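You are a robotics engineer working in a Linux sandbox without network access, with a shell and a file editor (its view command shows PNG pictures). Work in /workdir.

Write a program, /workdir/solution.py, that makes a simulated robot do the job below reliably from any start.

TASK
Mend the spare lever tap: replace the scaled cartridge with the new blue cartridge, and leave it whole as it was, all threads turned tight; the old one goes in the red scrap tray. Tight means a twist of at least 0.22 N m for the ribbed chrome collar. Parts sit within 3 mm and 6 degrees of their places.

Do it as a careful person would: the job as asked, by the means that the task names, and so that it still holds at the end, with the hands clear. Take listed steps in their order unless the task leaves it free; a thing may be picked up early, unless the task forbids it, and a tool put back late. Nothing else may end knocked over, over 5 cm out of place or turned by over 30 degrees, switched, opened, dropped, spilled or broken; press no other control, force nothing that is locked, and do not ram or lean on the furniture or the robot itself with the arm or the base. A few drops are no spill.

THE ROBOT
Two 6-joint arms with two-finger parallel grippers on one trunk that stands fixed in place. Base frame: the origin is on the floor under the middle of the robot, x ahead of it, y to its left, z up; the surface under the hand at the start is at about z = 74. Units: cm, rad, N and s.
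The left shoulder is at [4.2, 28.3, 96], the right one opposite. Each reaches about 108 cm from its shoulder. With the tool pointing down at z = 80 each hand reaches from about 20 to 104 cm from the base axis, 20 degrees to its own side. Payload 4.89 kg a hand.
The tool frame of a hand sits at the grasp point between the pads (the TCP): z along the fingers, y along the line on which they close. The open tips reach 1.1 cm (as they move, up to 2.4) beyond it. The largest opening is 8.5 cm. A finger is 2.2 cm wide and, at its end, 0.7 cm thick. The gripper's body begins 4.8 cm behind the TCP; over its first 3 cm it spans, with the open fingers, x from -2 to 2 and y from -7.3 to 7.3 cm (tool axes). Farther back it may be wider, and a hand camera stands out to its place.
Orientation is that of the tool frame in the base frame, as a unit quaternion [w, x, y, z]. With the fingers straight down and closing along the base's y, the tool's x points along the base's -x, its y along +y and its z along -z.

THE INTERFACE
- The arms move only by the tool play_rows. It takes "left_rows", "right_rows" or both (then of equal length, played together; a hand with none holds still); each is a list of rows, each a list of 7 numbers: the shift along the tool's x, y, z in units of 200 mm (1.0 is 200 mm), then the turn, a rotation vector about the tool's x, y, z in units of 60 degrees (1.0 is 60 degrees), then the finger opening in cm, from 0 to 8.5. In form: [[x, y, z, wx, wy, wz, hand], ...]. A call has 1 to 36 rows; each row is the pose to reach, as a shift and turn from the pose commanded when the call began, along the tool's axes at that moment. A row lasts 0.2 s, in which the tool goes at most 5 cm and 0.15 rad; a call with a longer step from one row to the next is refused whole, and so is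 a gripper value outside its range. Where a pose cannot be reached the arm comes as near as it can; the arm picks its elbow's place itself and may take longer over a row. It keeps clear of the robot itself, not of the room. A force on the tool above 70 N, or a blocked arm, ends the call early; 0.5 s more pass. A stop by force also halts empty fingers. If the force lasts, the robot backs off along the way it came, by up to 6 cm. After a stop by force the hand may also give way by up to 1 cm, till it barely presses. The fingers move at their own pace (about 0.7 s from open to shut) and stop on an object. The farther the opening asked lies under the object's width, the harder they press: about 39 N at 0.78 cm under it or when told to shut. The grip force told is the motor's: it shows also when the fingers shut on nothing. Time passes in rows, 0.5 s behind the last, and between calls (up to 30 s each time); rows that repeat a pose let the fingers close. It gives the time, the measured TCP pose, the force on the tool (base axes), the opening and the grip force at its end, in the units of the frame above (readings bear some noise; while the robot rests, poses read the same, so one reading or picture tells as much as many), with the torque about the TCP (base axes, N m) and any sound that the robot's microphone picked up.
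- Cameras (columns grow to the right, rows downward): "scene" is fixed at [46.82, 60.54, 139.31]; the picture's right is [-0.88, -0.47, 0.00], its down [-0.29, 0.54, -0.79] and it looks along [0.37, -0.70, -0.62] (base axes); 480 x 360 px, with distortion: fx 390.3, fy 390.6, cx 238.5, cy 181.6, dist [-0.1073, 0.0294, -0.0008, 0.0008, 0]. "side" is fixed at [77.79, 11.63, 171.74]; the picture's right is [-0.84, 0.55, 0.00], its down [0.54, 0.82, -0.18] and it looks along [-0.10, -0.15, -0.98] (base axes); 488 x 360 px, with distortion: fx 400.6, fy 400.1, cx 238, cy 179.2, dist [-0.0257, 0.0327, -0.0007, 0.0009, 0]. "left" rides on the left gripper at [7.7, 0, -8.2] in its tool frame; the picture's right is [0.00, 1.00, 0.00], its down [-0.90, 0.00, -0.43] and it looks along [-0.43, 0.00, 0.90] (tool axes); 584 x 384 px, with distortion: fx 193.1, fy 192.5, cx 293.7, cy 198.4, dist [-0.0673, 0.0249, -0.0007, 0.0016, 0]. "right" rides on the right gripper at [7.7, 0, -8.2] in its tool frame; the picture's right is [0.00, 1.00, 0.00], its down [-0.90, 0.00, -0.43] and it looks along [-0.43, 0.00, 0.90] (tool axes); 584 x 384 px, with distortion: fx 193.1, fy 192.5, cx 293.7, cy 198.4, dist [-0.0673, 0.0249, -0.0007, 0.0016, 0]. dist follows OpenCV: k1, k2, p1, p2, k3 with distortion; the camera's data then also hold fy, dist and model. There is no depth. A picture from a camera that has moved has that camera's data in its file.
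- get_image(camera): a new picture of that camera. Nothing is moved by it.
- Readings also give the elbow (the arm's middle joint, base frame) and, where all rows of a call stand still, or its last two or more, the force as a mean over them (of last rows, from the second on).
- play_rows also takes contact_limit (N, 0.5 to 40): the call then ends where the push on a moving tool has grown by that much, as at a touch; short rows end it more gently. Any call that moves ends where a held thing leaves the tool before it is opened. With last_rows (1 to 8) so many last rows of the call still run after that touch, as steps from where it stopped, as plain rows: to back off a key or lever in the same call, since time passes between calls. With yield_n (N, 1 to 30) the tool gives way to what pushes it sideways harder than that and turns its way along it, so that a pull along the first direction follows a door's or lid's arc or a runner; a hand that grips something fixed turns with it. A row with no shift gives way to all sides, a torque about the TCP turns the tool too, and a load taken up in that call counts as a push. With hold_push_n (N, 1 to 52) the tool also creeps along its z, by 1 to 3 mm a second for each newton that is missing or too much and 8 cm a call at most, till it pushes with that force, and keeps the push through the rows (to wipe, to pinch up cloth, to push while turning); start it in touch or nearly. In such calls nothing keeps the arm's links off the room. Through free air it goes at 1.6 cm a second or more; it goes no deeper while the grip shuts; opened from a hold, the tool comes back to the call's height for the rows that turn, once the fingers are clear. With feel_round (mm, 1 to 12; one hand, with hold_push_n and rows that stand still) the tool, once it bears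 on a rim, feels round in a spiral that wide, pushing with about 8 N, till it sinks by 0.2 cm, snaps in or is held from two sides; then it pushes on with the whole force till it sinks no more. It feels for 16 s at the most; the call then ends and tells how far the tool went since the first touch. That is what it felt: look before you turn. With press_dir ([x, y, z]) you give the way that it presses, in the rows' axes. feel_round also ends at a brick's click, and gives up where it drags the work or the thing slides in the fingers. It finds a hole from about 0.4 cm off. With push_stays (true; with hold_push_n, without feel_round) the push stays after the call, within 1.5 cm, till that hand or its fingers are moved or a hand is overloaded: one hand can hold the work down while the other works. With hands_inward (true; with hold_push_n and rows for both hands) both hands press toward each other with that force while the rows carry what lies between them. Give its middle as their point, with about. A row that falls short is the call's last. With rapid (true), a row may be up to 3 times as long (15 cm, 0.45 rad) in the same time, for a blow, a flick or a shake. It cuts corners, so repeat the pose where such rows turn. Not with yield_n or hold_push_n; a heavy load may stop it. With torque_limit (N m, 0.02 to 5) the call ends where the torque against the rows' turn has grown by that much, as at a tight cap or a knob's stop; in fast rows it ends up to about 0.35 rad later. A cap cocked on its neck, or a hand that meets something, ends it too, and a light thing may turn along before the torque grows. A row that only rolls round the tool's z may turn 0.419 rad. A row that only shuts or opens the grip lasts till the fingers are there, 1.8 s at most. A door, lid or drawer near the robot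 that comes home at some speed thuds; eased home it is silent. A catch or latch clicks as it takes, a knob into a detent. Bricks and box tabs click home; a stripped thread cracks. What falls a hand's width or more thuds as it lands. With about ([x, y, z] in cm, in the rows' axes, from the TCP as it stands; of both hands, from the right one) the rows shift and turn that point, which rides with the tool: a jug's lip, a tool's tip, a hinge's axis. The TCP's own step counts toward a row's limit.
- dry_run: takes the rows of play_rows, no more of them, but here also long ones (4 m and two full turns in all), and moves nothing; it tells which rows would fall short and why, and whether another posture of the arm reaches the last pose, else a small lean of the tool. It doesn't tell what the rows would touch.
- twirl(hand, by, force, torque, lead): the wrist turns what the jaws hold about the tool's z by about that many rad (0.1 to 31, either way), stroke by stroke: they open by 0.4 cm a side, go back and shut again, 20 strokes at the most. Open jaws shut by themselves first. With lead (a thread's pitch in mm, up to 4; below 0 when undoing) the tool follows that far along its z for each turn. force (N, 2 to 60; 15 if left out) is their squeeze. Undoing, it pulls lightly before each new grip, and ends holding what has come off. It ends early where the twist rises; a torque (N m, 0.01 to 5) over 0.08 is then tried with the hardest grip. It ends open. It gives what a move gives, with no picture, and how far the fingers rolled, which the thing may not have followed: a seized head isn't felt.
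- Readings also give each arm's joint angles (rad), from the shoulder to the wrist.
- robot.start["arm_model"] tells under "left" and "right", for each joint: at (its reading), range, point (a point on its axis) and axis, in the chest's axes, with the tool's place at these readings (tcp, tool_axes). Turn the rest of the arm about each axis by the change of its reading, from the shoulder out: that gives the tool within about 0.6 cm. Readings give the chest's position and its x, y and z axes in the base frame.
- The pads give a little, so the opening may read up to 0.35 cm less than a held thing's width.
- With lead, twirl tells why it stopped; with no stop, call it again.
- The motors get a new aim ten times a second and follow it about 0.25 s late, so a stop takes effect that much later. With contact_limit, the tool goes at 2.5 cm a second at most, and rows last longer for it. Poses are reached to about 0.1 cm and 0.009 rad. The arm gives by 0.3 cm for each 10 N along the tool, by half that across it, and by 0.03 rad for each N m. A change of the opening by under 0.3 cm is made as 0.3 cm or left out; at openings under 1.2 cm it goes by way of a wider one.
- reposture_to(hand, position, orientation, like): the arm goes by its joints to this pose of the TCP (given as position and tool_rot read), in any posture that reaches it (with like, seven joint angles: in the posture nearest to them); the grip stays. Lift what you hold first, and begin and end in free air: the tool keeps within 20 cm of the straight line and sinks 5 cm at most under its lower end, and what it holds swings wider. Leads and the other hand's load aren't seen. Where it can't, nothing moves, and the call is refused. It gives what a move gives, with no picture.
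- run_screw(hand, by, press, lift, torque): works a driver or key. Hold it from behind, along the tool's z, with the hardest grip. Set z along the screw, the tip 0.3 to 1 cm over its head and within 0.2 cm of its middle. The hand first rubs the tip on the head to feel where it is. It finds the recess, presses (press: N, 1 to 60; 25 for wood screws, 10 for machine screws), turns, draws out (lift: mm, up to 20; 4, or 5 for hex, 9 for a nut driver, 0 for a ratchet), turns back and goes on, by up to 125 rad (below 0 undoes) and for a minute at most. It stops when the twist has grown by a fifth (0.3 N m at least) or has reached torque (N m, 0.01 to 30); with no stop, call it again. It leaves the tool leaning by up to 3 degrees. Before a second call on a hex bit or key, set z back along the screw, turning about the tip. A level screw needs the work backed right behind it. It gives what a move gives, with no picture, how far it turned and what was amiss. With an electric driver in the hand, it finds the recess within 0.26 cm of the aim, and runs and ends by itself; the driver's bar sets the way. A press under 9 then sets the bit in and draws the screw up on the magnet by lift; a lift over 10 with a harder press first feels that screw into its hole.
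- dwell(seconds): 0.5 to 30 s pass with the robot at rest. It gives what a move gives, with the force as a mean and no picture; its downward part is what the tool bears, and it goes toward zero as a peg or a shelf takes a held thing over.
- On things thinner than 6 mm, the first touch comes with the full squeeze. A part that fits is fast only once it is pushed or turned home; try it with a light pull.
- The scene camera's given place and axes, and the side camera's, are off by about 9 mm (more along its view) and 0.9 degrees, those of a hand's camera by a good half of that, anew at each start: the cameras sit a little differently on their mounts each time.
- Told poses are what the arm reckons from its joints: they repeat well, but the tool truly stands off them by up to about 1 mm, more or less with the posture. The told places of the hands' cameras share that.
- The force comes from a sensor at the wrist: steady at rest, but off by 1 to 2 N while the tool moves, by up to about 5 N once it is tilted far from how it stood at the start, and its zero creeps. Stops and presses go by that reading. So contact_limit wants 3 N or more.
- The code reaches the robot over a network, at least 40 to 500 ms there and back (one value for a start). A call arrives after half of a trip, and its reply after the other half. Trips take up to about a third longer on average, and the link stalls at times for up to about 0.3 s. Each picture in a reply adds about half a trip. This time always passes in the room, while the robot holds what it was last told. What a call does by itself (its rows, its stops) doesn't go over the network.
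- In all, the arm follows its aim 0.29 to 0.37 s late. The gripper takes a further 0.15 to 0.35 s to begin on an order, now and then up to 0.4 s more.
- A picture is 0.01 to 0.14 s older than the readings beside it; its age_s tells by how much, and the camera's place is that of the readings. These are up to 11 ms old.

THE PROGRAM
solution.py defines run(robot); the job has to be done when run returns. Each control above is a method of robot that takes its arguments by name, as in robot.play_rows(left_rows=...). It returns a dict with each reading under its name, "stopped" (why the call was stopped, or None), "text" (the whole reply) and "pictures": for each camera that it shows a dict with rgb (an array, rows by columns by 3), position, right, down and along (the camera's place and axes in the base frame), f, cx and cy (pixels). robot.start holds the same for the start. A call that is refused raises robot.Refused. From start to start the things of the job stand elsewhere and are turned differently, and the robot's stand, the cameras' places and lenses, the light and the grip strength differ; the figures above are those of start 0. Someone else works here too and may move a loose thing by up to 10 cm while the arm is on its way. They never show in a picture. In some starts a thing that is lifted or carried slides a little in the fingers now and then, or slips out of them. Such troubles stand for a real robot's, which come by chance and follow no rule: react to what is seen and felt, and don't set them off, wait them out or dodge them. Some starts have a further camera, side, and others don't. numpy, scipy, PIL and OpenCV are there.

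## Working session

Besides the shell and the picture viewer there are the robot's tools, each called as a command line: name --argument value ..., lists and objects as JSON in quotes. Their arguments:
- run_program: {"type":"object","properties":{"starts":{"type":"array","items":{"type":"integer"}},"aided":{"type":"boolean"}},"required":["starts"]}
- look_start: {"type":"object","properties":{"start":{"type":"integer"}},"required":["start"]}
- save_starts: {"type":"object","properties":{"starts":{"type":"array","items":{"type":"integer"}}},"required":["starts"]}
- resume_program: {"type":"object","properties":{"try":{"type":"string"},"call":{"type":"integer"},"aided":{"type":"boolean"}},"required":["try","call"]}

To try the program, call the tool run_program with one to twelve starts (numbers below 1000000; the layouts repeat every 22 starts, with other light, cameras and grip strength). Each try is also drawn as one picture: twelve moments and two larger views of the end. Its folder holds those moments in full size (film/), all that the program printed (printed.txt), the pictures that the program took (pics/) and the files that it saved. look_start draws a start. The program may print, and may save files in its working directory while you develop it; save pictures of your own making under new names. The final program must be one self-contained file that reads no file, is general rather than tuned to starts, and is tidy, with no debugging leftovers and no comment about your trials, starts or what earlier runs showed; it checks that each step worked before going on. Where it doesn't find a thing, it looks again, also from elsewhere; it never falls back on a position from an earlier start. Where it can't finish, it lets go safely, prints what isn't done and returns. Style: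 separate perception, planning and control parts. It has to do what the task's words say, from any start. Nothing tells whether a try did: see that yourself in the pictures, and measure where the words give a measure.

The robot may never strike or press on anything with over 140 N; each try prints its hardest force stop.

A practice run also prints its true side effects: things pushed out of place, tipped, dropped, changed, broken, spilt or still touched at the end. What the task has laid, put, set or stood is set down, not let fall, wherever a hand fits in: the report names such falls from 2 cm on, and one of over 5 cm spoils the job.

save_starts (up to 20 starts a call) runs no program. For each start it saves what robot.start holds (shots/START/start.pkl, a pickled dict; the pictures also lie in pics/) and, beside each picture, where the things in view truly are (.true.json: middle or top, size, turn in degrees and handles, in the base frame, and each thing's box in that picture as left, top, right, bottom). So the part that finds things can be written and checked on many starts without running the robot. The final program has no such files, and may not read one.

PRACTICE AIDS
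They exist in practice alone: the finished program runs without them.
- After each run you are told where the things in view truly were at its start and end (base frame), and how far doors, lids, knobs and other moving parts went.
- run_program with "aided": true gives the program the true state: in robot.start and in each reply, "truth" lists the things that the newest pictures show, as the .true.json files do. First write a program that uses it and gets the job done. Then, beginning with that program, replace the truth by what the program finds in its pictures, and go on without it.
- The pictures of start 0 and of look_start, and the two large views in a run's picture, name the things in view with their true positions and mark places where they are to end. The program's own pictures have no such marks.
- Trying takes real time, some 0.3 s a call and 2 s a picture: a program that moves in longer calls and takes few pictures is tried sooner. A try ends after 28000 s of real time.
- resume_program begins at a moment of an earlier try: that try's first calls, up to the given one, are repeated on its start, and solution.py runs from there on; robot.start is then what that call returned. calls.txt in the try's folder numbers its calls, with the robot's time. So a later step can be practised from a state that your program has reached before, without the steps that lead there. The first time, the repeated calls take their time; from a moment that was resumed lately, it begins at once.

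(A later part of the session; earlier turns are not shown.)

```bash
cd /workdir; cat src/e_job.py
```

```text
# ============================================================================
# The job
# ============================================================================

class Job:
    """The steps of the repair. Each one starts from what is known of the bench, so it can be tried again."""

    COLLAR_TORQUE = 0.35

    def __init__(self, robot):
        self.robot, self.bench = robot, Bench()
        self.hands = [Hand(Arm(robot, side), self.bench) for side in ("left", "right")]
        self.hand = self.arm = self.planner = None

    def run(self):
        steps = [("find the tap, the tray and the new cartridge", self.survey),
                 ("take the lever off", self.remove_lever),
                 ("unscrew the collar", self.remove_collar),
                 ("put the old cartridge in the scrap tray", self.scrap_old),
                 ("fit the new cartridge", self.fit_new),
                 ("screw the collar on tight", self.fit_collar),
                 ("fit the lever", self.fit_lever),
                 ("check the result", self.inspect)]
        for number, (task, step) in enumerate(steps):
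            if not self.attempt(task, step):
                print("Not done:", "; ".join(task for task, _ in steps[number:]))
                break
        else:
            print("Done: the new cartridge is fitted, the tap is whole and the old cartridge is in the tray.")
        self.attempt("take the hands away", self.withdraw, search=False)

    def attempt(self, task, step, search=True):
        """Run a step till it works, taking stock between the tries."""
        for tries in range(8):
            try:
                if tries and self.hand:
                    self.hand.take_stock(search)
                step()
                return True
            except (Trouble, self.robot.Refused) as trouble:
                print(f"{task}: {trouble}")
        return False

    # ---- Finding the things ------------------------------------------------

    def choose_hand(self, target):
        """Give the job to the hand whose shoulder is nearer, and move the other one aside."""
        self.hand, idle = sorted(self.hands, key=lambda hand: np.linalg.norm(hand.arm.kin.shoulder - target))
        self.arm, self.planner = self.hand.arm, self.hand.planner
        self.move_aside(idle)

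    def move_aside(self, hand):
        outward = np.sign(hand.arm.kin.shoulder[1])
        if hand.arm.position[2] < 108:
            hand.go(placed(hand.arm.aim, (*hand.arm.position[:2], 108)) if self.bench.tap is None
                    else hand.arm.kin.rolled((58, outward * 12, 112), 0))
        hand.go(tool_pose((45, outward * 45, 112), np.pi))

    def overview(self):
        """Find the board and the tray from above; returns the picture."""
        bench = self.bench
        pictures = self.robot.start["pictures"].values()
        guesses = [find_board(View(picture, white=table_tint(View(picture)))) for picture in pictures]
        places = [board[:3, 3] for board in guesses if board is not None]
        target = np.median(places, 0) if places else np.array([78, -1, BOARD_Z])
        for dx, dy in ((0, 0), (0, 0), (-8, 0), (0, 16), (0, -16), (6, 0)):
            self.choose_hand(target)
            y = np.clip(target[1], -20, 20) + dy
            self.hand.go(self.arm.kin.rolled((58 + dx, y, 112), 0, rad(20)))
            view = self.hand.look()
            board = find_board(view)
            tray = None if board is None else find_tray(view, board, 26)
            if tray is None:
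                continue
            target = board[:3, 3]
            spans = [np.linalg.norm(hand.arm.kin.shoulder - target) for hand in (self.hand, *self.hands)]
            if spans[0] < min(spans) + 1.5:
                bench.board = board @ turn(z=np.pi * (apply(inverse(board), tray[:3, 3])[1] > 0))
                bench.tray = tray
                return view
        raise Trouble("the board with the tray is not in sight")

    def circle_tap(self):
        """Pictures of the tap from above and from several sides."""
        kin, axis, views = self.arm.kin, self.bench.tap[:3, 3], []
        ahead = apply(turn(z=kin.heading(axis)), (1, 0, 0))
        facing = np.pi * (self.bench.tap[0, 0] > 0) - yaw_of(self.bench.tap)
        for roll, tilt, back, height in ((0, 0, 3, 22), (0, 0, 2, 18), (0, 20, 0, 18.5), (50, 0, 1, 18),
                                         (-50, 0, 1, 18), (140, 0, 1, 18)):
            tool = kin.rolled(axis - back * ahead + height * UP, 0, rad(tilt))
            tool = tool @ turn(z=rad(roll) + wrap(yaw_of(tool @ FLIP) + facing))
            if kin.spare([tool]) > Planner.SPARE:
                self.hand.go(tool)
                views.append(self.hand.look())
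        return views

    def survey(self):
        """Find everything, and on the way the true place of the hand's camera."""
        bench = self.bench
        views = [self.overview()]
        hand = self.hand
        bench.tap = bench.board @ shift(2)
        bench.parts = {name: bench.seat(name) for name in (LEVER, COLLAR, OLD)}
        for _ in range(3):
            views += self.circle_tap()
            for reach in (14, 5):
                hand.mount, bench.board, _, _ = calibrate(views, hand.mount, bench.board, None, reach)
            tap = find_tap(views, bench.board)
            if tap is None:
                continue
            for reach in (3, 2):
                hand.mount, bench.board, tap, misses = calibrate(views, hand.mount, bench.board, tap, reach)
            bench.move_tap(tap)
            if len(misses) >= 12 and np.median(np.abs(misses)) < 0.5:
                break
        else:
            raise Trouble("the tap's plate is not clearly in sight")
        bench.board = bench.board @ turn(z=np.pi * (bench.board[:3, 0] @ tap[:3, 0] < 0))
        bench.ring = find_ring(views[1], bench.board)
        hand.album = [views[1], views[0], *views[4:6]]
        self.watch_tray(views[1])
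        lever, share = fit_seated(LEVER, views[1:4], bench, bench.seat(LEVER))
        if share < SURE:
            raise Trouble("the lever is not on the tap")
        self.lever_turn = yaw_of(inverse(bench.tap) @ lever)
        bench.parts[LEVER] = bench.seat(LEVER) @ turn(z=self.lever_turn)
        new, share = find_loose(NEW, views[:4], bench, bench.board[:3, 3], 34)
        if share > SURE:
            bench.parts[NEW] = new
        else:
            hand.lose(NEW, apply(bench.board, (0, 20, 0)))
            hand.locate(NEW)

    def watch_tray(self, view):
        """Bring the tray's pose up to date, and return how far it has moved."""
        bench, before = self.bench, self.bench.tray
        tray = find_tray(view, before, 14)
        if tray is None:
            trays = (find_tray(view, before, 30) for view in self.hand.look_at(before[:3, 3], 24, 3))
            tray = next((tray for tray in trays if tray is not None), None)
        if tray is None:
            raise Trouble("the tray is not in sight")
        bench.tray = tray
        return gap(before, tray)[0]

    # ---- Work at the tap ---------------------------------------------------

    def grip_on_tap(self, name, tool):
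        """Grip a part on the tap, following the tap if it has shifted."""
        hand, before = self.hand, self.bench.tap
        hand.line_up(tool)
        hand.watch_tap(hand.look())
        hand.grip(name, self.bench.tap @ inverse(before) @ tool, WIDTH[name])
        self.arm.relax()

    def watch_seated(self, name):
        """Measure a part on the tap from above; returns its height over its seat and its turn."""
        hand, bench = self.hand, self.bench
        view = hand.look()
        T, share = fit_seated(name, [view], bench, bench.parts[name])
        if share < SURE:
            hand.lose(name, bench.tap[:3, 3])
            raise Trouble(f"the {name} is not on the tap")
        bench.parts[name] = T
        seen_with = bench.tap
        hand.watch_tap(view)
        bench.parts[name] = seen_with @ inverse(bench.tap) @ bench.parts[name]
        off = inverse(bench.seat(name)) @ bench.parts[name]
        return off[2, 3], yaw_of(off)

    def hold_over_tap(self, name):
        """Fetch a part and line it up, level, over the tap's axis."""
        hand, arm = self.hand, self.arm
        hand.fetch(name)
        for tries in range(5):
            tool, cost = self.planner.over_tap(name, arm.load[1], arm.aim, tries == 0, self.lever_turn)
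            if not np.isfinite(cost):
                hand.park()
                raise Trouble(f"the {name} is held in a way that does not reach the tap")
            distance, angle = gap(arm.pose, tool)
            if tries and distance < 0.3 and angle < 0.05:
                arm.glide([tool], exact=True)
                return
            hand.go(tool)
            hand.watch_tap(hand.watch_load())
        raise Trouble(f"the {name} keeps shifting in the jaws")

    def held_over_seat(self, name):
        """Height of the held part over its seat."""
        return apply(inverse(self.bench.seat(name)), (self.arm.pose @ self.arm.load[1])[:3, 3])[2]

    def leave_on_tap(self, name):
        """Note that the held part now sits on the tap's axis."""
        T = inverse(self.bench.tap) @ self.arm.pose @ self.arm.load[1]
        self.bench.parts[name] = self.bench.tap @ pose(T[2, 3] * UP, yaw_of(T) * UP)
        self.arm.load = None

    def missed(self, name):
        self.arm.relax()
        self.hand.rise(HOVER[name] - SEAT[name] - self.held_over_seat(name))
        return Trouble(f"the {name} did not go on straight")

    def push_top(self, name, tool, opening, force):
        """Press on the top of a part on the tap with the finger tips; returns the top's height over the part's seat."""
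        hand, arm, seat = self.hand, self.arm, self.bench.seat(name)
        top = SECTIONS[name][-1][2]
        tool = placed(tool, apply(seat, (0, 0, top + finger_reach(opening))))
        hand.go(raised(tool, 2.0), exact=True)
        arm.fingers(opening)
        arm.tare()
        touched = arm.touch(raised(tool, -1.0), 4)
        if touched:
            arm.press(force, 10)
        height = arm.position[2] - tool[2, 3]
        arm.relax()
        hand.rise(2.0 - height)
        if not touched:
            hand.lose(name, seat[:3, 3])
            raise Trouble(f"the {name} is not on the tap")
        return height

    # ---- Taking the tap apart ----------------------------------------------

    def remove_lever(self):
        hand, arm = self.hand, self.arm
        if self.bench.is_on_tap(LEVER):
            self.grip_on_tap(LEVER, self.planner.on_tap_grasp(LEVER))
            hand.take(LEVER)
            arm.line(raised(arm.aim, 3.0), step=1.5)
            if arm.force[2] < -10:
                arm.line(raised(arm.aim, -3.0), step=0.2)
                self.leave_on_tap(LEVER)
                hand.let_go(LEVER)
                raise Trouble("the lever did not come off its stem")
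            hand.watch_load()
        hand.stow(LEVER)

    def remove_collar(self):
        hand, arm = self.hand, self.arm
        if self.bench.is_on_tap(COLLAR):
            self.grip_on_tap(COLLAR, self.planner.on_tap_grasp(COLLAR, 2.7))
            rise = (inverse(self.bench.seat(COLLAR)) @ self.bench.parts[COLLAR])[2, 3]
            left = 2 * np.pi * (THREAD_TURNS + 0.07 - max(rise, 0) / THREAD_PITCH)
            for _ in range(32):
                if left < 0.3 and not arm.tug(6):
                    break
                roll = arm.kin.solve(arm.aim)["roll"][0]
                angle = min(max(left, 0.7), 5.4)
                if roll - angle < -2.8:
                    arm.fingers(6.2)
                    arm.roll(min(angle, 2.7) - roll, step=0.41)
                    arm.fingers(0)
                gain = angle / (2 * np.pi) * THREAD_PITCH
                arm.roll(-angle, gain, step=0.41, torque_limit=1.5)
                self.bench.parts[COLLAR] = raised(self.bench.parts[COLLAR], gain)
                left -= angle
            else:
                hand.let_go(COLLAR)
                raise Trouble("the collar did not come free")
            self.bench.parts[COLLAR] = arm.pose @ inverse(top_grasp(COLLAR, GRIP_HEIGHT[COLLAR]).tool)
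            hand.take(COLLAR)
            hand.lift()
            hand.watch_load()
        hand.stow(COLLAR)

    def scrap_old(self):
        hand, arm, bench = self.hand, self.arm, self.bench
        if bench.is_on_tap(OLD):
            self.grip_on_tap(OLD, self.planner.old_grasp())
            hand.take(OLD)
            arm.line(raised(arm.aim, SEAT[OLD] - self.held_over_seat(OLD) - 2.7), step=0.45)
            hand.watch_load()
        else:
            hand.fetch(OLD)
        shifted = np.inf
        for _ in range(5):
            tool, cost = self.planner.in_tray(arm.load[1], arm.aim)
            if not np.isfinite(cost):
                hand.park()
                raise Trouble("the old cartridge is held in a way that does not reach the tray")
            if shifted < 1:
                break
            hand.go(raised(tool, 3.0))
            view = hand.watch_load()
            hide_solids(view, part_solids(OLD, arm.pose @ arm.load[1]))
            shifted = self.watch_tray(view)
        hand.set_down(tool)
        if not bench.in_tray(apply(bench.parts[OLD], MIDDLE[OLD]), 1.2):
            raise Trouble("the old cartridge is not in the tray")

    # ---- Putting the tap together ------------------------------------------

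    def start_new(self):
        """Stand the new cartridge in the mouth of the bore, as deep as the finger tips allow."""
        hand, arm = self.hand, self.arm
        self.hold_over_tap(NEW)
        tips = apply(arm.aim, [(x, 0, finger_reach(arm.width)) for x in (-1.1, 1.1)])[:, 2].min()
        way = min(tips - self.bench.tap[2, 3] - BORE_TOP - 0.25, HOVER[NEW] - BORE_TOP + 1.3)
        deepest = raised(arm.aim, -way)
        arm.tare()
        arm.touch(deepest, 4, 0.2)
        if self.held_over_seat(NEW) > BORE_TOP - SEAT[NEW] - 0.3:
            raise self.missed(NEW)
        arm.touch(deepest, 18, 0.15)
        self.leave_on_tap(NEW)
        hand.let_go(NEW)

    def fit_new(self):
        hand, arm, bench = self.hand, self.arm, self.bench
        if not bench.is_on_tap(NEW):
            self.start_new()
        is_home = False
        for _ in range(5):
            hand.line_up(self.planner.on_tap_grasp(NEW, 0, TOP_GRIP_HEIGHT))
            height, twist = self.watch_seated(NEW)
            if is_home and abs(twist) < rad(2.5):
                if self.push_top(NEW, arm.aim, 0, 35) < 0.15:
                    return
            self.grip_on_tap(NEW, self.planner.on_tap_grasp(NEW, -twist / 2, TOP_GRIP_HEIGHT + max(-height, 0)))
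            start = arm.position[2]
            if abs(twist) > 0.005:
                arm.roll(twist, step=0.1, torque_limit=0.5)
            arm.press(24, 12)
            height += arm.position[2] - start
            is_home = height < 0.5
            bench.parts[NEW] = bench.seat(NEW) @ shift(z=0 if is_home else height)
            arm.relax()
            hand.let_go(NEW)
        raise Trouble("the new cartridge does not go home")

    def start_collar(self):
        """Set the collar on its thread and give it the first part of a turn."""
        hand, arm = self.hand, self.arm
        self.hold_over_tap(COLLAR)
        arm.tare()
        arm.touch(raised(arm.aim, -self.held_over_seat(COLLAR)), 4, 0.3)
        arm.press(5, 5)
        if self.held_over_seat(COLLAR) > SHORT_OF_SEAT[COLLAR] - 0.1:
            raise self.missed(COLLAR)
        arm.swing(self.bench.tap[:3, 3], 1.0, torque_limit=0.25)
        self.leave_on_tap(COLLAR)
        hand.let_go(COLLAR)

    def spin_collar(self):
        """Run the gripped collar down most of its thread; returns whether it turned freely all the way."""
        arm, stroke = self.arm, 5.0
        for _ in range(3):
            if not arm.roll(stroke, -stroke / (2 * np.pi) * THREAD_PITCH, step=0.41, torque_limit=0.2):
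                return False
            arm.fingers(6.2)
            arm.roll(-stroke, step=0.41)
            arm.fingers(0)
        return True

    def fit_collar(self):
        hand, arm, bench = self.hand, self.arm, self.bench
        if not bench.is_on_tap(COLLAR):
            self.start_collar()
        rise = (inverse(bench.seat(COLLAR)) @ bench.parts[COLLAR])[2, 3]
        height = GRIP_HEIGHT[COLLAR] + np.clip(rise, 0, THREAD_TURNS * THREAD_PITCH) - rise
        self.grip_on_tap(COLLAR, self.planner.on_tap_grasp(COLLAR, -2.5, height))
        ran_down = self.spin_collar()
        tight = any(arm.twirl(12, force=30, lead=10 * THREAD_PITCH, torque=self.COLLAR_TORQUE) for _ in range(2))
        bench.parts[COLLAR] = bench.seat(COLLAR)
        hand.let_go(COLLAR)
        if not (tight and ran_down):
            hand.line_up(self.planner.on_tap_grasp(COLLAR))
            height, _ = self.watch_seated(COLLAR)
            if not tight or height > 0.25:
                self.remove_collar()
                raise Trouble("the collar did not run down tight")

    def start_lever(self):
        """Slide the lever onto the stem, and keep hold of it."""
        arm = self.arm
        self.hold_over_tap(LEVER)
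        arm.tare()
        arm.touch(raised(arm.aim, -self.held_over_seat(LEVER)), 4, 0.2)
        arm.press(12, 8)
        if self.held_over_seat(LEVER) > SHORT_OF_SEAT[LEVER] - 0.1:
            raise self.missed(LEVER)
        self.leave_on_tap(LEVER)

    def snap_lever(self):
        """Press the gripped lever home and let go of it; returns whether it stayed on under a pull."""
        arm = self.arm
        arm.press(36, 10)
        arm.relax()
        is_fast = arm.tug(6)
        if not is_fast:
            arm.press(10, 8)
            arm.relax()
        self.hand.let_go(LEVER)
        self.bench.parts[LEVER] = placed(self.bench.parts[LEVER], self.bench.seat(LEVER)[:3, 3])
        return is_fast

    def fit_lever(self):
        hand, arm = self.hand, self.arm
        is_fast = False
        if not self.bench.is_on_tap(LEVER):
            self.start_lever()
            is_fast = self.snap_lever()
        for _ in range(4):
            hand.line_up(self.planner.on_tap_grasp(LEVER))
            height, twist = self.watch_seated(LEVER)
            if is_fast and height < 0.3 and abs(twist - self.lever_turn) < rad(3):
                return
            if not is_fast:
                self.push_top(LEVER, arm.aim, 2.0, 46)
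            self.grip_on_tap(LEVER, self.planner.on_tap_grasp(LEVER))
            if abs(twist - self.lever_turn) > rad(2):
                arm.roll(twist - self.lever_turn, step=0.01, torque_limit=0.4)
            is_fast = self.snap_lever()
        raise Trouble("the lever does not snap on straight")

    # ---- The end -----------------------------------------------------------

    def inspect(self):
        """Make sure that the old cartridge is still in the tray."""
        hand, bench = self.hand, self.bench
        if not bench.in_tray(apply(bench.parts[OLD], MIDDLE[OLD]), 1.2):
            self.scrap_old()
        for view in hand.look_at(apply(bench.parts[OLD], MIDDLE[OLD]), 14, 1):
            self.watch_tray(view)
            hand.watch(OLD)
        if not bench.in_tray(apply(bench.parts[OLD], MIDDLE[OLD]), 1.2):
            raise Trouble("the old cartridge is not in the tray")

    def withdraw(self):
        """Set down whatever is still held, and take the hand away from the bench."""
        if self.hand is not None:
            if self.arm.load:
                self.hand.park()
            elif self.planner.room([self.arm.aim], self.arm.width)[0] < 0.3:
                self.hand.back_out(min(self.arm.width + 1.5, 8.5))
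            self.move_aside(self.hand)


def run(robot):
    Job(robot).run()
```

```bash
cd /workdir; cat t9.py t16.py t25.py; cat src/debug.py; cat lg.sh mkres.py
```

```text
from lib import *
import sys
def mkv(f):
    d=load(f); v=View(d['pic'],d['mount'],d['white']); v.hide_hand(d['pose'],d['w']); v.raw=d['pic']['rgb']; return v,d
def benchof(d):
    b=Bench(); vars(b).update(d['bench']); return b
NM={LEVER:'chrome tap lever',COLLAR:'ribbed chrome collar',NEW:'new blue cartridge',OLD:'scaled cartridge'}
CEN={LEVER:(3.35,0,1.55),COLLAR:(0,0,1.4),NEW:(0,0,3.05),OLD:(0,0,3.05)}
def zoom2(v,name,T,c,size=400,k=3.2):
    c=v.project(c); M=np.array([[-k,0,size/2+k*c[0]],[0,-k,size/2+k*c[1]]])
    im=gam(cv2.warpAffine(v.raw[:,:,::-1].copy(),M,(size,size),flags=cv2.INTER_CUBIC),0.7).copy()
    if T is not None:
      for q in SHAPES[name].outline(v,T)[1]@M[:,:2].T+M[:,2]: cv2.circle(im,(int(round(q[0])),int(round(q[1]))),0,(0,255,255),-1)
    return im
if __name__=='__main__':
    W=[mkv(f'runs/020_start1/{k:03d}.pkl') for k in range(10,16)]
    t=W[-1][1]['truth'][NM[LEVER]]; print(t)
    mont([zoom2(v,LEVER,None,np.array(t['centre']),k=2.6) for v,_ in W],3,'v/a.png',1)
from t9 import *
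import re
src=open('src/b_find.py').read()
if 'return T if share > 0.52 else None' in src:
    exec(src[src.index('def find_on_tap'):src.index('def smooth_level')].replace('return T if share > 0.52 else None','return T, share'))
for f in sorted(glob.glob('runs/02[1-9]_start*/log.txt')):
    L=open(f).read().split('\n'); n=0
    for i,l in enumerate(L):
        m=re.search(r'find_on_tap (lever|collar|old cartridge|new cartridge)',l)
        if not m: continue
        n+=1
        if n>2: break
        name=m.group(1); ks=[int(x.split()[-1]) for x in L[max(0,i-4):i] if re.search(r'\] look \d+',x)][-3:]
        W=[mkv(os.path.dirname(f)+'/%03d.pkl'%k) for k in ks]; b=benchof(W[-1][1]); t=W[-1][1]['truth'].get(NM[name])
        T,share=find_on_tap(name,[w[0] for w in W],b)
        tr=apply(inverse(b.tap),t['centre'])
        print(f[5:-8],ks,name,'share %.2f'%share,'est',apply(inverse(b.tap)@T,CEN[name]).round(1),'t%.0f'%np.degrees(tilt_of(T)),'truth',tr.round(1),t['tilt'],'ON' if tr[2]>7 and np.hypot(*tr[:2])<4.5 else '',flush=True)
from t9 import *
import re,pickle
st=pickle.load(open('shots/16/start.pkl','rb'))
d=load('runs/030_start126/017.pkl'); b=benchof(d); k=Kinematics(st,'left')
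T0=b.parts.pop(LEVER)
P=Planner(k,b)
W=[mkv(f'runs/030_start126/{n:03d}.pkl')[0] for n in (15,16,17,12,13)]
T,s=find_loose(LEVER,W,b,apply(T0,MIDDLE[LEVER]),6,True); print(T[:3,3],s)
b.parts[LEVER]=T
mv=P.turn_over(LEVER); tool=mv[0]; print(tool)
true=Solid(pose((53.45,7.2,74),(0,0,rad(2)))@turn(y=rad(-25)),(-0.4,-21,0),(0,21,29.3))
L=b.solids(only=('leaflet',))[0]
for p in ([83.69,-15.05,84.12],[83.94,-14.8,84.88],[84,-14.7,81.3]):
    s=k.solve(placed(tool,p)); e=s['elbow'][0]; h=s['heading'][0]; ac=np.array([-np.sin(h),np.cos(h),0])
    print('elbow',e,'end',s['end'][0])
    for f in (0,0.5,1,1.3):
        q=e+f*k.offset*ac; sh=k.shoulder+f*k.offset*ac
        print(f,q,'true %.1f model %.1f'%(true.distance(q),L.distance(q)),[round(float(true.distance(q+t*(sh-q))),1) for t in (0.1,0.2,0.3)],[round(float(L.distance(q+t*(sh-q))),1) for t in (0.1,0.2,0.3)])
    print('fore',[round(float(true.distance(e+t*(s['end'][0]-e))),1) for t in (0.1,0.25,0.5)],[round(float(L.distance(e+t*(s['end'][0]-e))),1) for t in (0.1,0.25,0.5)])
import pickle, time, traceback
np.set_printoptions(suppress=True,precision=2,linewidth=160)
class D: n=0; truth={}; calls=0; job=None; t=0
NM={LEVER:'chrome tap lever',COLLAR:'ribbed chrome collar',NEW:'new blue cartridge',OLD:'scaled cartridge'}
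CEN={LEVER:(3.35,0,1.55),COLLAR:(0,0,1.4),NEW:(0,0,3.05),OLD:(0,0,3.05)}
_log=open('log.txt','w')
def log(*a): print('[%d %.0fs]'%(D.calls,D.t),*a,file=_log,flush=True)
def ps(T): return 'None' if T is None else '%s y%.1f t%.1f'%(T[:3,3],np.degrees(yaw_of(T)),np.degrees(tilt_of(T)))
def err(name,T):
    t=D.truth.get(NM[name])
    if t is None or T is None: return ''
    return 'ERR %s tilt %s yaw %s'%(apply(T,CEN[name])-t['centre'],t['tilt'],t['yaw']-90)
def fmt(x):
    if isinstance(x,np.ndarray): return ps(x) if x.shape==(4,4) else str(x)
    if isinstance(x,float): return '%.3f'%x
    if isinstance(x,tuple): return '('+', '.join(map(fmt,x))+')'
    return str(x) if isinstance(x,(str,int,bool,np.bool_,type(None))) else '.'
def trace(owner,fn,args=(),state=False,part=None):
    f=getattr(owner,fn) if not isinstance(owner,dict) else owner[fn]
    def g(*a,**k):
        t=time.process_time(); r=f(*a,**k); x=''
        if state: arm=D.job.arm; x='| at %s w%.2f F%s'%(arm.position,arm.width,arm.force)
        if part is not None: x+=err(a[0],r[0] if isinstance(r,tuple) else r)
        log(fn,*[fmt(a[i]) for i in args if i<len(a)],'->',fmt(r),x,'%.1fs'%(time.process_time()-t) if time.process_time()-t>1 else ''); return r
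    if isinstance(owner,dict): owner[fn]=g
    else: setattr(owner,fn,g)
for fn in ('find_loose','follow_part','find_held','fit_seated','find_on_tap'): trace(globals(),fn,(0,),part=True)
for fn in ('find_tap','follow_tap','find_tray','find_ring'): trace(globals(),fn)
for fn in ('turn_over','parking','fitting_grasp','is_parked','old_grasp'): trace(Planner,fn,(1,))
for fn in ('touch','press','twirl','swing'): trace(Arm,fn,(1,2) if fn!='touch' else (2,),True)
for fn in ('grip','take','let_go'): trace(Hand,fn,(1,),True)
trace(Arm,'tug',(1,),True)
for fn in ('push_top','watch_seated','held_over_seat'): trace(Job,fn,(1,),True)
_look=Hand.look
def look(self):
    import copy
    pic=self.arm.picture(); keep=self.arm.picture; self.arm.picture=lambda:pic
    v=_look(self); del self.arm.picture; D.n+=1
    pickle.dump(dict(pic=dict(pic),pose=self.arm.pose,w=self.arm.width,truth=dict(D.truth),side=self.arm.side,mount=self.mount,white=self.white,bench=dict(copy.deepcopy(vars(self.bench))),load=self.arm.load),open('%03d.pkl'%D.n,'wb'))
    log('look',D.n); return v
Hand.look=look
_att=Job.attempt
def attempt(self,task,step,**k):
    def st():
        log('=====',task)
        try: step()
        except Exception as e: log('!!!!!',type(e).__name__,e,[f.name for f in traceback.extract_tb(e.__traceback__) if f.name not in('g','st')],self.arm and self.arm.position); raise
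    return _att(self,task,st,**k)
Job.attempt=attempt
# deliberate test drops
INJECT=0
_glide=Arm.glide
def glide(self,way,exact=False):
    h=D.job.hand
    if INJECT and h and h.arm.load and len(way)>3 and h.arm is self:
        D.carries+=1
        if D.carries in D.plan:
            k=max(1,int(len(way)*D.rng.random()**1.3)); _glide(self,way[:k]); log('INJECT',h.arm.load[0],self.position)
            keep=self.opening; self.opening=min(8.5,self.width+1.6)
            rest=[T for T in way[k:k+1]]; rest=[T for T in rest if gap(self.aim,T)[0]<3 and gap(self.aim,T)[1]<0.14]
            self.play([self.aim]*3+rest); self.settle(1.0); self.fingers(0); self.aim=self.pose.copy(); raise Dropped('test drop')
    return _glide(self,way,exact)
Arm.glide=glide
_press=Arm.press
def press(self,force,*a,**k):
    if INJECT and force==36 and D.weak: force=12
    return _press(self,force,*a,**k)
Arm.press=press
def run(robot):
    D.rng=np.random.default_rng(int(np.sum(robot.start['pictures']['scene']['rgb'],dtype=np.int64))); D.carries=0; D.weak=D.rng.random()<0.6
    D.plan=set(D.rng.choice(np.arange(1,7+INJECT),INJECT,replace=False).tolist())
    class W:
        def __getattr__(s,k):
            f=getattr(robot,k)
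            if k in('start','Refused'): return f
            def g(**kw):
                r=f(**kw); D.calls+=1; D.t=r.get('time',D.t) or D.t
                for t in r.get('truth',[]): D.truth[t['name']]=t
                for l in r['text'].split('\n'):
                    if l.startswith(('heard','fingers rolled')): log('   ',l)
                if r.get('stopped') and 'force on the tool changed' not in r['stopped']: log('    stopped:',r['stopped'][:90])
                return r
            return g
    D.job=Job(W()); D.job.run(); print('calls',D.calls,'time',D.t,'cpu %.0f'%time.process_time())
#!/bin/bash
# lg.sh run start [from-pattern] [n]
cut -c1-170 runs/$1_start$2/log.txt | grep -v " look \|follow_tap\|held_over_seat\|let_go" | sed -n "/${3:-=====}/,\$p" | head -${4:-40}
# mkres.py RUN_DIR PKL 'python statements' : harness that restores the job's state in a resumed try
import sys,pickle,base64,zlib,glob,numpy as np
from pk import load
r=sys.argv[1]; d=load(f'runs/{r}/{int(sys.argv[2]):03d}.pkl')
st=pickle.load(open('shots/%d/start.pkl'%(int(r.split('start')[1])%22),'rb'))
alb=[load(f'runs/{r}/{k:03d}.pkl') for k in (2,1,5,6)]
import cv2
def pack(a):
    p={k:(np.array(v).tolist() if k!='rgb' else cv2.imencode('.jpg',np.asarray(v),[1,93])[1].tobytes()) for k,v in a['pic'].items() if k in('rgb','right','down','along','position','f','fy','cx','cy','dist')}
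    return p,a['pose'].tolist()
tl=lambda v: None if v is None else {k:tl(x) for k,x in v.items()} if isinstance(v,dict) else np.array(v).tolist()
S=dict(bench=tl(d['bench']),mount=tl(d['mount']),white=tl(d['white']),side=d['side'],album=[pack(a) for a in alb],model=__import__('json').loads(__import__('json').dumps(st['arm_model'])))
blob=base64.b64encode(pickle.dumps(S,protocol=4)).decode()
open('src/exres.py','w').write('''import base64
INJECT=0
S=pickle.loads(base64.b64decode(%r))
def resume(self):
    hand=self.hand=[h for h in self.hands if h.arm.side==S['side']][0]; arm=self.arm=hand.arm; self.planner=hand.planner; bench=self.bench
    for k,v in S['bench'].items(): setattr(bench,k,{n:np.array(T) for n,T in v.items()} if isinstance(v,dict) else None if v is None else np.array(v))
    hand.mount,hand.white,self.lever_turn=np.array(S['mount']),np.array(S['white']),0.0
    for p,T in S['album']:
        v=View({**p,'rgb':cv2.imdecode(np.frombuffer(p['rgb'],np.uint8),1)},hand.mount,hand.white); v.hide_hand(np.array(T),8.5); hand.album.append(v)
    %s
Job.run=resume
_run=run
def run(robot):
    robot.start.setdefault('arm_model',S['model']); robot.start['pictures']={'scene':{'rgb':np.ones(3)}}
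    _run(robot)
'''%(blob,sys.argv[3]))
```

```bash
cd /workdir; export OMP_NUM_THREADS=1; python t12.py 030_start126 8 9 10 11 15 16; ./lg.sh 030 126 "take the lever" 40; cat t12.py; cat src/b_shape.py | sed -n 1,250p
```

```text
008.pkl [73.33  3.95 93.06] 7.24 {'new blue ': ([64.8, 13.2, 78.3], 8), 'ribbed ch': ([73.5, 4.0, 84.1], 0), 'chrome ta': ([76.8, 4.0, 87.7], 0)}
009.pkl [73.3   3.96 95.02] 8.51 {'new blue ': ([64.8, 13.2, 78.3], 8), 'ribbed ch': ([73.5, 4.0, 84.1], 0), 'chrome ta': ([77.6, 3.8, 85.4], 54), 'scaled ca': ([73.5, 4.0, 84.4], 0)}
010.pkl [73.31  3.97 95.03] 8.51 {'new blue ': ([64.8, 13.2, 78.3], 8), 'ribbed ch': ([73.5, 4.0, 84.1], 0), 'chrome ta': ([77.6, 3.8, 85.4], 54), 'scaled ca': ([73.5, 4.0, 84.4], 0)}
011.pkl [73.32  3.97 95.06] 8.51 {'new blue ': ([64.8, 13.2, 78.3], 8), 'ribbed ch': ([73.5, 4.0, 84.1], 0), 'chrome ta': ([77.6, 3.8, 85.4], 54), 'scaled ca': ([73.5, 4.0, 84.4], 0)}
015.pkl [ 79.52 -14.57  86.51] 8.51 {'new blue ': ([64.8, 13.2, 78.3], 8), 'ribbed ch': ([73.5, 4.0, 84.1], 0), 'chrome ta': ([77.6, 3.8, 85.4], 54), 'scaled ca': ([73.5, 4.0, 84.4], 0)}
016.pkl [ 79.55 -14.61  86.54] 8.51 {'new blue ': ([64.8, 13.2, 78.3], 8), 'ribbed ch': ([73.5, 4.0, 84.1], 0), 'chrome ta': ([77.6, 3.8, 85.4], 54), 'scaled ca': ([73.5, 4.0, 84.4], 0)}
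[16 32s] ===== take the lever off
[25 53s] touch 6 -> False | at [73.28  3.94 88.63] w6.32 F[-0.3 -0.1  0.1] 
[27 56s] grip lever -> None | at [73.3   4.   88.64] w4.16 F[-0.1 -0.2  0.1] 
[27 56s] take lever -> None | at [73.3   4.   88.64] w4.16 F[-0.1 -0.2  0.1] 
[28 58s]     heard: pop
[28 58s]     stopped: stopped in row 3 (left hand): the held thing left the tool; the commanded pose is now the 
[28 58s] !!!!! Dropped the lever slipped out of the jaws ['remove_lever', 'line', 'play', 'read'] [73.19  3.94 91.98]
[30 61s]     stopped: stopped in row 3 (left hand): the held thing left the tool; the commanded pose is now the 
[37 76s] find_on_tap lever -> ([74.81  3.93 86.2 ] y19.9 t4.9, 0.231) ERR [0.4  1.15 2.36] tilt 54 yaw -1.0 4.1s
[43 95s] find_loose lever -> ([ 83.98 -16.07  77.7 ] y-88.6 t110.9, 0.464) ERR [  5.59 -23.35  -8.65] tilt 54 yaw -1.0 7.1s
[49 119s] find_loose lever -> ([ 83.7  -18.05  77.42] y-62.1 t172.8, 0.388) ERR [  6.07 -25.24  -9.42] tilt 54 yaw -1.0 8.4s
[49 119s] ===== take the lever off
[49 119s] is_parked lever -> False  
[49 119s] turn_over lever -> ([ 83.69 -17.29  77.62] y70.8 t144.1, 4.150, [72.66 29.97 78.76] y-0.0 t148.5, [71.91 29.97 78.19] y-180.0 t180.0)  12.7s
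[50 143s]     stopped: stopped in row 9 (left hand): the arm was blocked (upper arm on something outside); the co
[50 143s] !!!!! Trouble the left hand did not get to [ 84.  -14.7  81.3] ['remove_lever', 'stow', 'turn_over', 'pick', 'line_up', 'go', 'glide', 'glide'] [ 83.69 -15.05  
[50 143s] ===== take the lever off
[50 143s] is_parked lever -> False  
[50 143s] turn_over lever -> ([ 83.69 -17.29  77.62] y70.8 t144.1, 4.150, [72.66 29.97 78.76] y-0.0 t148.5, [71.91 29.97 78.19] y-180.0 t180.0)  12.8s
[51 158s]     stopped: stopped in row 3 (left hand): the arm was blocked (upper arm on something outside); the co
[51 158s] !!!!! Trouble the left hand did not get to [ 84.  -14.7  81.3] ['remove_lever', 'stow', 'turn_over', 'pick', 'line_up', 'go', 'glide', 'glide'] [ 83.67 -15.05  
[51 158s] ===== take the lever off
[51 158s] is_parked lever -> False  
[51 158s] turn_over lever -> ([ 83.69 -17.29  77.62] y70.8 t144.1, 4.150, [72.66 29.97 78.76] y-0.0 t148.5, [71.91 29.97 78.19] y-180.0 t180.0)  13.0s
[52 173s]     stopped: stopped in row 3 (left hand): the arm was blocked (upper arm on something outside); the co
[52 173s] !!!!! Trouble the left hand did not get to [ 84.  -14.7  81.3] ['remove_lever', 'stow', 'turn_over', 'pick', 'line_up', 'go', 'glide', 'glide'] [ 83.7  -15.03  
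[52 173s] ===== take the lever off
[52 173s] is_parked lever -> False  
[52 173s] turn_over lever -> ([ 83.69 -17.29  77.62] y70.8 t144.1, 4.150, [72.66 29.97 78.76] y-0.0 t148.5, [71.91 29.97 78.19] y-180.0 t180.0)  13.1s
[53 188s]     stopped: stopped in row 3 (left hand): the arm was blocked (upper arm on something outside); the co
[53 188s] !!!!! Trouble the left hand did not get to [ 84.  -14.7  81.3] ['remove_lever', 'stow', 'turn_over', 'pick', 'line_up', 'go', 'glide', 'glide'] [ 83.8  -14.9   
[53 188s] ===== take the lever off
[53 188s] is_parked lever -> False  
[53 188s] turn_over lever -> ([ 83.69 -17.29  77.62] y70.8 t144.1, 4.150, [72.66 29.97 78.76] y-0.0 t148.5, [71.91 29.97 78.19] y-180.0 t180.0)  11.9s
[54 202s]     stopped: stopped in row 3 (left hand): the arm was blocked (upper arm on something outside); the co
[54 202s] !!!!! Trouble the left hand did not get to [ 84.  -14.7  81.3] ['remove_lever', 'stow', 'turn_over', 'pick', 'line_up', 'go', 'glide', 'glide'] [ 83.94 -14.8   
[54 202s] ===== take the lever off
[54 202s] is_parked lever -> False  
[54 202s] turn_over lever -> ([ 83.69 -17.29  77.62] y70.8 t144.1, 4.150, [72.66 29.97 78.76] y-0.0 t148.5, [71.91 29.97 78.19] y-180.0 t180.0)  13.1s
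[55 218s]     stopped: stopped in row 3 (left hand): the arm was blocked (upper arm on something outside); the co
from t9 import *
import sys
fs=[f'runs/{sys.argv[1]}/{int(k):03d}.pkl' for k in sys.argv[2:]]
for f in fs:
    d=load(f); print(f[-7:],d['pose'][:3,3],d['w'],{k[:9]:(t.get('centre'),t.get('tilt')) for k,t in d['truth'].items() if k in NM.values()})
mont([gam(bgr(f)) for f in fs],2,'v/a.png',1,[f[-7:] for f in fs])
def rounded(corners, radius, spacing):
    """Points and outward normals along a closed counter-clockwise polygon whose corners are rounded.

    A corner may carry its own radius as a third number.
    """
    arcs = []
    for before, corner, after in zip([corners[-1], *corners], corners, [*corners[1:], corners[0]]):
        size = corner[2] if len(corner) > 2 else radius
        a, b = unit(np.subtract(corner[:2], before[:2])), unit(np.subtract(after[:2], corner[:2]))
        bend = np.arctan2(a[0] * b[1] - a[1] * b[0], a @ b)
        angles = np.arctan2(-a[0], a[1]) + np.linspace(0, bend, 2 + int(abs(bend) * max(7, size / spacing)))
        fan = np.column_stack([np.cos(angles), np.sin(angles)])
        start = corner[:2] - a * size * np.tan(abs(bend) / 2)
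        arcs.append((start + np.sign(bend) * size * (fan - fan[0]), fan))
    points, normals = [], []
    for (arc, fan), (following, _) in zip(arcs, arcs[1:] + arcs[:1]):
        count = int(np.linalg.norm(following[0] - arc[-1]) / spacing)
        points += [arc, np.linspace(arc[-1], following[0], count + 2)[1:-1]]
        normals += [fan, np.tile(fan[-1], (count, 1))]
    return np.vstack(points), np.vstack(normals)


class Turned:
    """A body of revolution about z, from its counter-clockwise profile in radius and height."""

    def __init__(self, profile):
        flat, normal = rounded(profile, 0.05, 0.12)
        keep = flat[:, 0] > 0.1
        angles = np.linspace(0, 2 * np.pi, 97, endpoint=False)[:, None]
        self.points, self.normals = (
            np.dstack(np.broadcast_arrays(v[:, 0] * np.cos(angles), v[:, 0] * np.sin(angles), v[:, 1]))
            for v in (flat[keep], normal[keep]))
        section = np.zeros((400, 200), np.uint8)
        for side in (1, -1):
            cv2.fillPoly(section, [np.round((flat * (side, 1) + 0.4) * 50).astype(np.int32)], 1)
        self.section = cv2.erode(section, np.ones((5, 5), np.uint8)) > 0

    def holds(self, points):
        r = np.minimum(np.hypot(points[..., 0], points[..., 1]) + 0.4, 3.9)
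        z = np.clip(points[..., 2] + 0.4, 0, 7.9)
        return self.section[(z * 50 + 0.5).astype(int), (r * 50 + 0.5).astype(int)]


class Bar:
    """A bar with rounded edges that runs from one (x, z) to another and tapers by `taper` on one flank."""

    def __init__(self, start, end, half, taper=0.0, edge=0.1):
        dx, dz = np.subtract(end, start)
        T = pose((start[0], 0, start[1]), (0, np.arctan2(dx, dz), 0))
        self.frame, self.half, self.length, self.taper = inverse(T), np.array(half), np.hypot(dx, dz), taper
        x, y = half
        section, around = rounded([(x, -y), (x, y), (-x, y), (-x, -y)], edge, 0.15)
        side, normal = rounded([(-1, 0), (0, 0), (0, self.length), (-1, self.length)], edge, 0.15)
        keep = (side[:, 0] > -min(half)) & (normal[:, 0] >= -1e-6)
        side, normal = side[keep], normal[keep]
        flat = section[:, None] + np.maximum(side[:, :1], -edge) * around[:, None]
        flat = flat * (1 + np.minimum(side[:, :1] + edge, 0) / min(half))
        flat[..., 0] += (flat[..., 0] > 0) * taper * (1 - side[:, 1] / self.length)
        self.points = apply(T, np.dstack([flat, np.broadcast_to(side[:, 1], flat.shape[:2])]))
        self.normals = np.dstack([normal[:, :1] * around[:, None], np.broadcast_to(normal[:, 1], flat.shape[:2])])
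        self.normals = self.normals @ T[:3, :3].T

    def holds(self, points):
        x, y, z = np.moveaxis(apply(self.frame, points), -1, 0)
        thick, wide = self.half - 0.05
        return ((-thick < x) & (x < thick + self.taper * (1 - z / self.length)) & (np.abs(y) < wide)
                & (0.05 < z) & (z < self.length - 0.05))


def circle(middle, radius, face=1):
    """A circle on an up-facing or down-facing face: its points, their outward directions and the face's normal."""
    angles = np.linspace(0, 2 * np.pi, max(16, int(radius * 40)), endpoint=False)
    out = np.column_stack([np.cos(angles), np.sin(angles), 0 * angles])
    return np.array(middle) + radius * out, out, np.tile(face * UP, (len(out), 1))


def stroke(start, end, face=1):
    """A straight line on such a face."""
    along = np.subtract(end, start)
    points = np.linspace(start, end, int(np.linalg.norm(along) / 0.08))
    return points, np.tile(unit(np.cross(along, UP)), (len(points), 1)), np.tile(face * UP, (len(points), 1))


def zero_line(body, values):
    """Points at which a function over a body's surface passes zero, with the normals and the line's tangents."""
    found = []
    slopes, spans = np.gradient(values), np.gradient(body.points, axis=(0, 1))
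    for di, dj in ((1, 0), (0, 1)):
        i, j = np.nonzero((values * np.roll(values, (-di, -dj), (0, 1)))[:, :-1] < 0)
        here, there = (i, j), ((i + di) % len(values), j + dj)
        share = (values[here] / (values[here] - values[there]))[:, None]
        tangents = spans[0][here] * slopes[1][here][:, None] - spans[1][here] * slopes[0][here][:, None]
        found.append((body.points[here] * (1 - share) + body.points[there] * share, body.normals[here], tangents))
    return [np.vstack(field) for field in zip(*found)]


HORIZON = -0.15


def mirrored_rise(normals, back, up=UP):
    """How steeply the line of sight rises after a mirror; `back` points to the eye."""
    return 2 * np.sum(normals * back, -1) * (normals @ up) - back @ up


class Shape:
    """A part as the camera sees it: its surface, and the lines that show on its faces."""

    def __init__(self, bodies, marks, is_chrome=False):
        self.bodies, self.is_chrome = bodies, is_chrome
        points = np.vstack([body.points.reshape(-1, 3) for body in bodies])
        normals = np.vstack([body.normals.reshape(-1, 3) for body in bodies])
        areas = np.concatenate([np.linalg.norm(np.cross(*np.gradient(body.points, axis=(0, 1))), axis=-1).ravel()
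                                for body in bodies])
        bare = ~self.holds(points)
        self.points, self.normals = points[bare], normals[bare]
        self.marks = [np.vstack(field) for field in zip(*marks)]
        order = np.random.default_rng(0).permutation(bare.sum())
        total = np.cumsum(areas[bare][order])
        patches = order[np.searchsorted(total, (np.arange(320) + 0.5) / 320 * total[-1])]
        self.patches, self.patch_normals = self.points[patches], self.normals[patches]

    def holds(self, points):
        return np.any([body.holds(points) for body in self.bodies], 0)

    def in_sight(self, points, eye):
        """Whether the part itself leaves the points visible from an eye, all in its frame."""
        steps = 0.15 * 1.2 ** np.arange(23)
        return ~self.holds(points[:, None] + steps[:, None] * unit(eye - points)[:, None]).any(1)

    def outline(self, view, T):
        """Points in the part's frame at which its picture has edges, their pixels and the edges' normals.

        Chrome that lies on the bench melts into it where it mirrors it, so there its edge is the mirrored horizon.
        """
        eye = apply(inverse(T), view.eye)
        facing = np.abs(np.sum(self.normals * unit(eye - self.points), 1))
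        lies_low = self.is_chrome and T[2, 3] < BOARD_Z + 5.5
        rim = np.flatnonzero(facing < 0.1 * (not lies_low))
        rim = rim[np.argsort(facing[rim])]
        marks, outward, faces = self.marks
        bright = mirrored_rise(faces, unit(eye - marks), T[2, :3]) > (HORIZON if lies_low else -2)
        lines = [(marks[bright], faces[bright], np.cross(UP, outward[bright]))]
        lines += [zero_line(body, mirrored_rise(body.normals, unit(eye - body.points), T[2, :3]) - HORIZON)
                  for body in self.bodies * int(lies_low)]
        points, normals, tangents = (np.vstack(field) for field in zip(*lines))
        shown = np.sum(normals * unit(eye - points), 1) > 0.15
        points = np.vstack([self.points[rim], points[shown]])
        tangents = unit(np.vstack([np.cross(self.normals[rim], eye - self.points[rim]), tangents[shown]]) + 1e-12)
        visible = self.in_sight(points, eye)
        pixels, across = outline_in(view, apply(T, points[visible]), tangents[visible] @ T[:3, :3].T)
        _, first = np.unique(np.round(pixels / 2) @ (1, 4096), return_index=True)
        return points[visible][first], pixels[first], across[first]


def make_shapes():
    cartridge = Shape(
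        [Turned([(0, 0), (1.74, 0, 0.14), (1.74, 3.43, 0.14), (1.285, 3.43), (1.285, 4.61), (0, 4.61)]),
         Bar((0, 4.4), (0, 6.42), (0.45, 0.45), edge=0.08)],
        [circle((0, 0, 3.43), 1.3), circle((0, 0, 4.61), 1.27), *(circle(dot, 0.31) for dot in NECK_DOTS)])
    collar = Shape(
        [Turned([(2.15, 0), (2.47, 0), (2.47, 1.0, 1.0), (2.38, 2.3, 1.0), (2.02, 2.72, 0.8), (1.48, 2.92, 0.2),
                 (1.36, 2.92), (1.36, 2.06), (2.15, 2.06)])],
        [circle((0, 0, 2.92), 1.36), circle((0, 0, 0), 2.15, -1), circle((0, 0, 0), 2.45, -1)], True)
    socket = [(0.5, 0.5, 0), (-0.5, 0.5, 0), (-0.5, -0.5, 0), (0.5, -0.5, 0)]
    lever = Shape(
        [Turned([(0, 0), (2.05, 0), (2.05, 2.28, 0.88), (1.0, 2.97, 1.5), (0, 3.07)]),
         Bar((1.0, 2.18), (3.4, 2.62), (0.19, 0.865), 0.3), Bar((3.3, 2.6), (8.75, 2.89), (0.19, 0.865), 0.25)],
        [stroke((8.58, -0.715, 3.08), (8.58, 0.715, 3.08)), circle((0, 0, 0), 2.03, -1),
         *(stroke(a, b, -1) for a, b in zip(socket, socket[1:] + socket[:1])),
         *(stroke((x0, y, z0), (x1, y, z1)) for y in (-0.715, 0.715)
           for x0, z0, x1, z1 in ((2.0, 2.57, 3.3, 2.79), (3.3, 2.79, 8.58, 3.08)))], True)
    return {OLD: cartridge, NEW: cartridge, COLLAR: collar, LEVER: lever}


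SHAPES = make_shapes()


def edges_near(view, pixels, across, reach):
    """Offsets and strengths (0 to 1) of the edges that cross short lines through the pixels."""
    steps = np.arange(-reach - 1, reach + 1.1, 0.5)
    along = across[:, ::-1] * (1, -1)
    lines = pixels[:, None] + steps[:, None] * across[:, None]
    profile = sum(sample(view.rgb, lines + side * along[:, None]) for side in (-1.2, 0, 1.2)) / 3
    change = profile[:, 2:] - profile[:, :-2]
    level = profile[:, 1:-1].mean(-1)
    grey = change.mean(-1)
    size = np.sqrt(grey ** 2 + 2 * np.sum((change - grey[..., None]) ** 2, -1))
    before, middle, after = size[:, :-2], size[:, 1:-1], size[:, 2:]
    offsets = steps[2:-2] + 0.25 * (before - after) / np.minimum(before - 2 * middle + after, -1e-6)
    contrast = np.maximum(middle - 1.5, 0) / level[:, 1:-1]
    strengths = (middle > before) & (middle >= after)
    return np.clip(offsets, -reach - 1, reach + 1), strengths * contrast ** 2 / (contrast ** 2 + 0.05 ** 2)


def agreement(offsets, strengths, width):
    """For each line: the edge's offset as the near edges make it likely, and the trust in it."""
    weights = strengths * np.exp(-0.5 * (offsets / width) ** 2)
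    total = weights.sum(1)
    return np.sum(weights * offsets, 1) / np.maximum(total, 1e-9), total / (total + 0.25)


def moved(T, frame, motion):
    """A pose after a shift and a turn that are given in another frame."""
    return frame @ pose(motion[:3], motion[3:]) @ inverse(frame) @ T


def open_outline(shape, view, T, solids):
    """The stretches of a part's outline that neither the hand nor other things hide."""
    points, pixels, across = shape.outline(view, T)
    points = apply(T, points)
    keep = view.shows(pixels - 1.5 * across) & view.shows(pixels + 1.5 * across)
    sight = points[:, None] + (0.1 * 1.35 ** np.arange(17))[:, None] * unit(view.eye - points)[:, None]
    for solid in solids:
        keep &= solid.distance(sight).min(1) > 0
    return points[keep], pixels[keep], across[keep]


def pixel_motion(view, points, frame):
    """How the pixels of points move with each shift along and each turn about a frame's axes."""
    pixels = view.project(points)
    return np.stack([(view.project(apply(moved(np.eye(4), frame, 1e-4 * motion), points)) - pixels) / 1e-4
                     for motion in np.eye(6)], -1)


def refine(shape, views, T, frame, spread, solids=(), widths=(1.7, 1.2, 0.9, 0.7, 0.7)):
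    """Lay a part's outline on the edges in the pictures.

    `spread` tells how far it may have shifted along and turned about the axes of `frame`.
    Returns the pose and the share of the outline that the pictures bear out.
    """
    motion, stiffness, share = np.zeros(6), np.diag(1 / np.square(spread)), 0.0
    for width in widths:
        slopes, offsets, strengths = [], [], []
        for view in views:
            points, pixels, across = open_outline(shape, view, moved(T, frame, motion), solids)
            slopes.append(np.einsum("ni,nik->nk", across, pixel_motion(view, points, frame @ shift(*motion[:3]))))
            for store, values in zip((offsets, strengths), edges_near(view, pixels, across, np.ceil(2.5 * width))):
                store.append(values)
        slopes, offsets, strengths = np.vstack(slopes), np.vstack(offsets), np.vstack(strengths)
        if len(slopes) < 20:
            return T, 0.0
        step = np.zeros(6)
        for _ in range(5):
            rest, trust = agreement(offsets - (slopes @ step)[:, None], strengths, width)
            weighted = slopes.T * (0.4 * trust)
            step += np.linalg.solve(weighted @ slopes + stiffness, weighted @ rest - stiffness @ (motion + step))
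        motion += step
        share = np.max(strengths * np.exp(-0.5 * ((offsets - (slopes @ step)[:, None]) / 0.7) ** 2), 1).mean()
    return moved(T, frame, motion), float(share)
```

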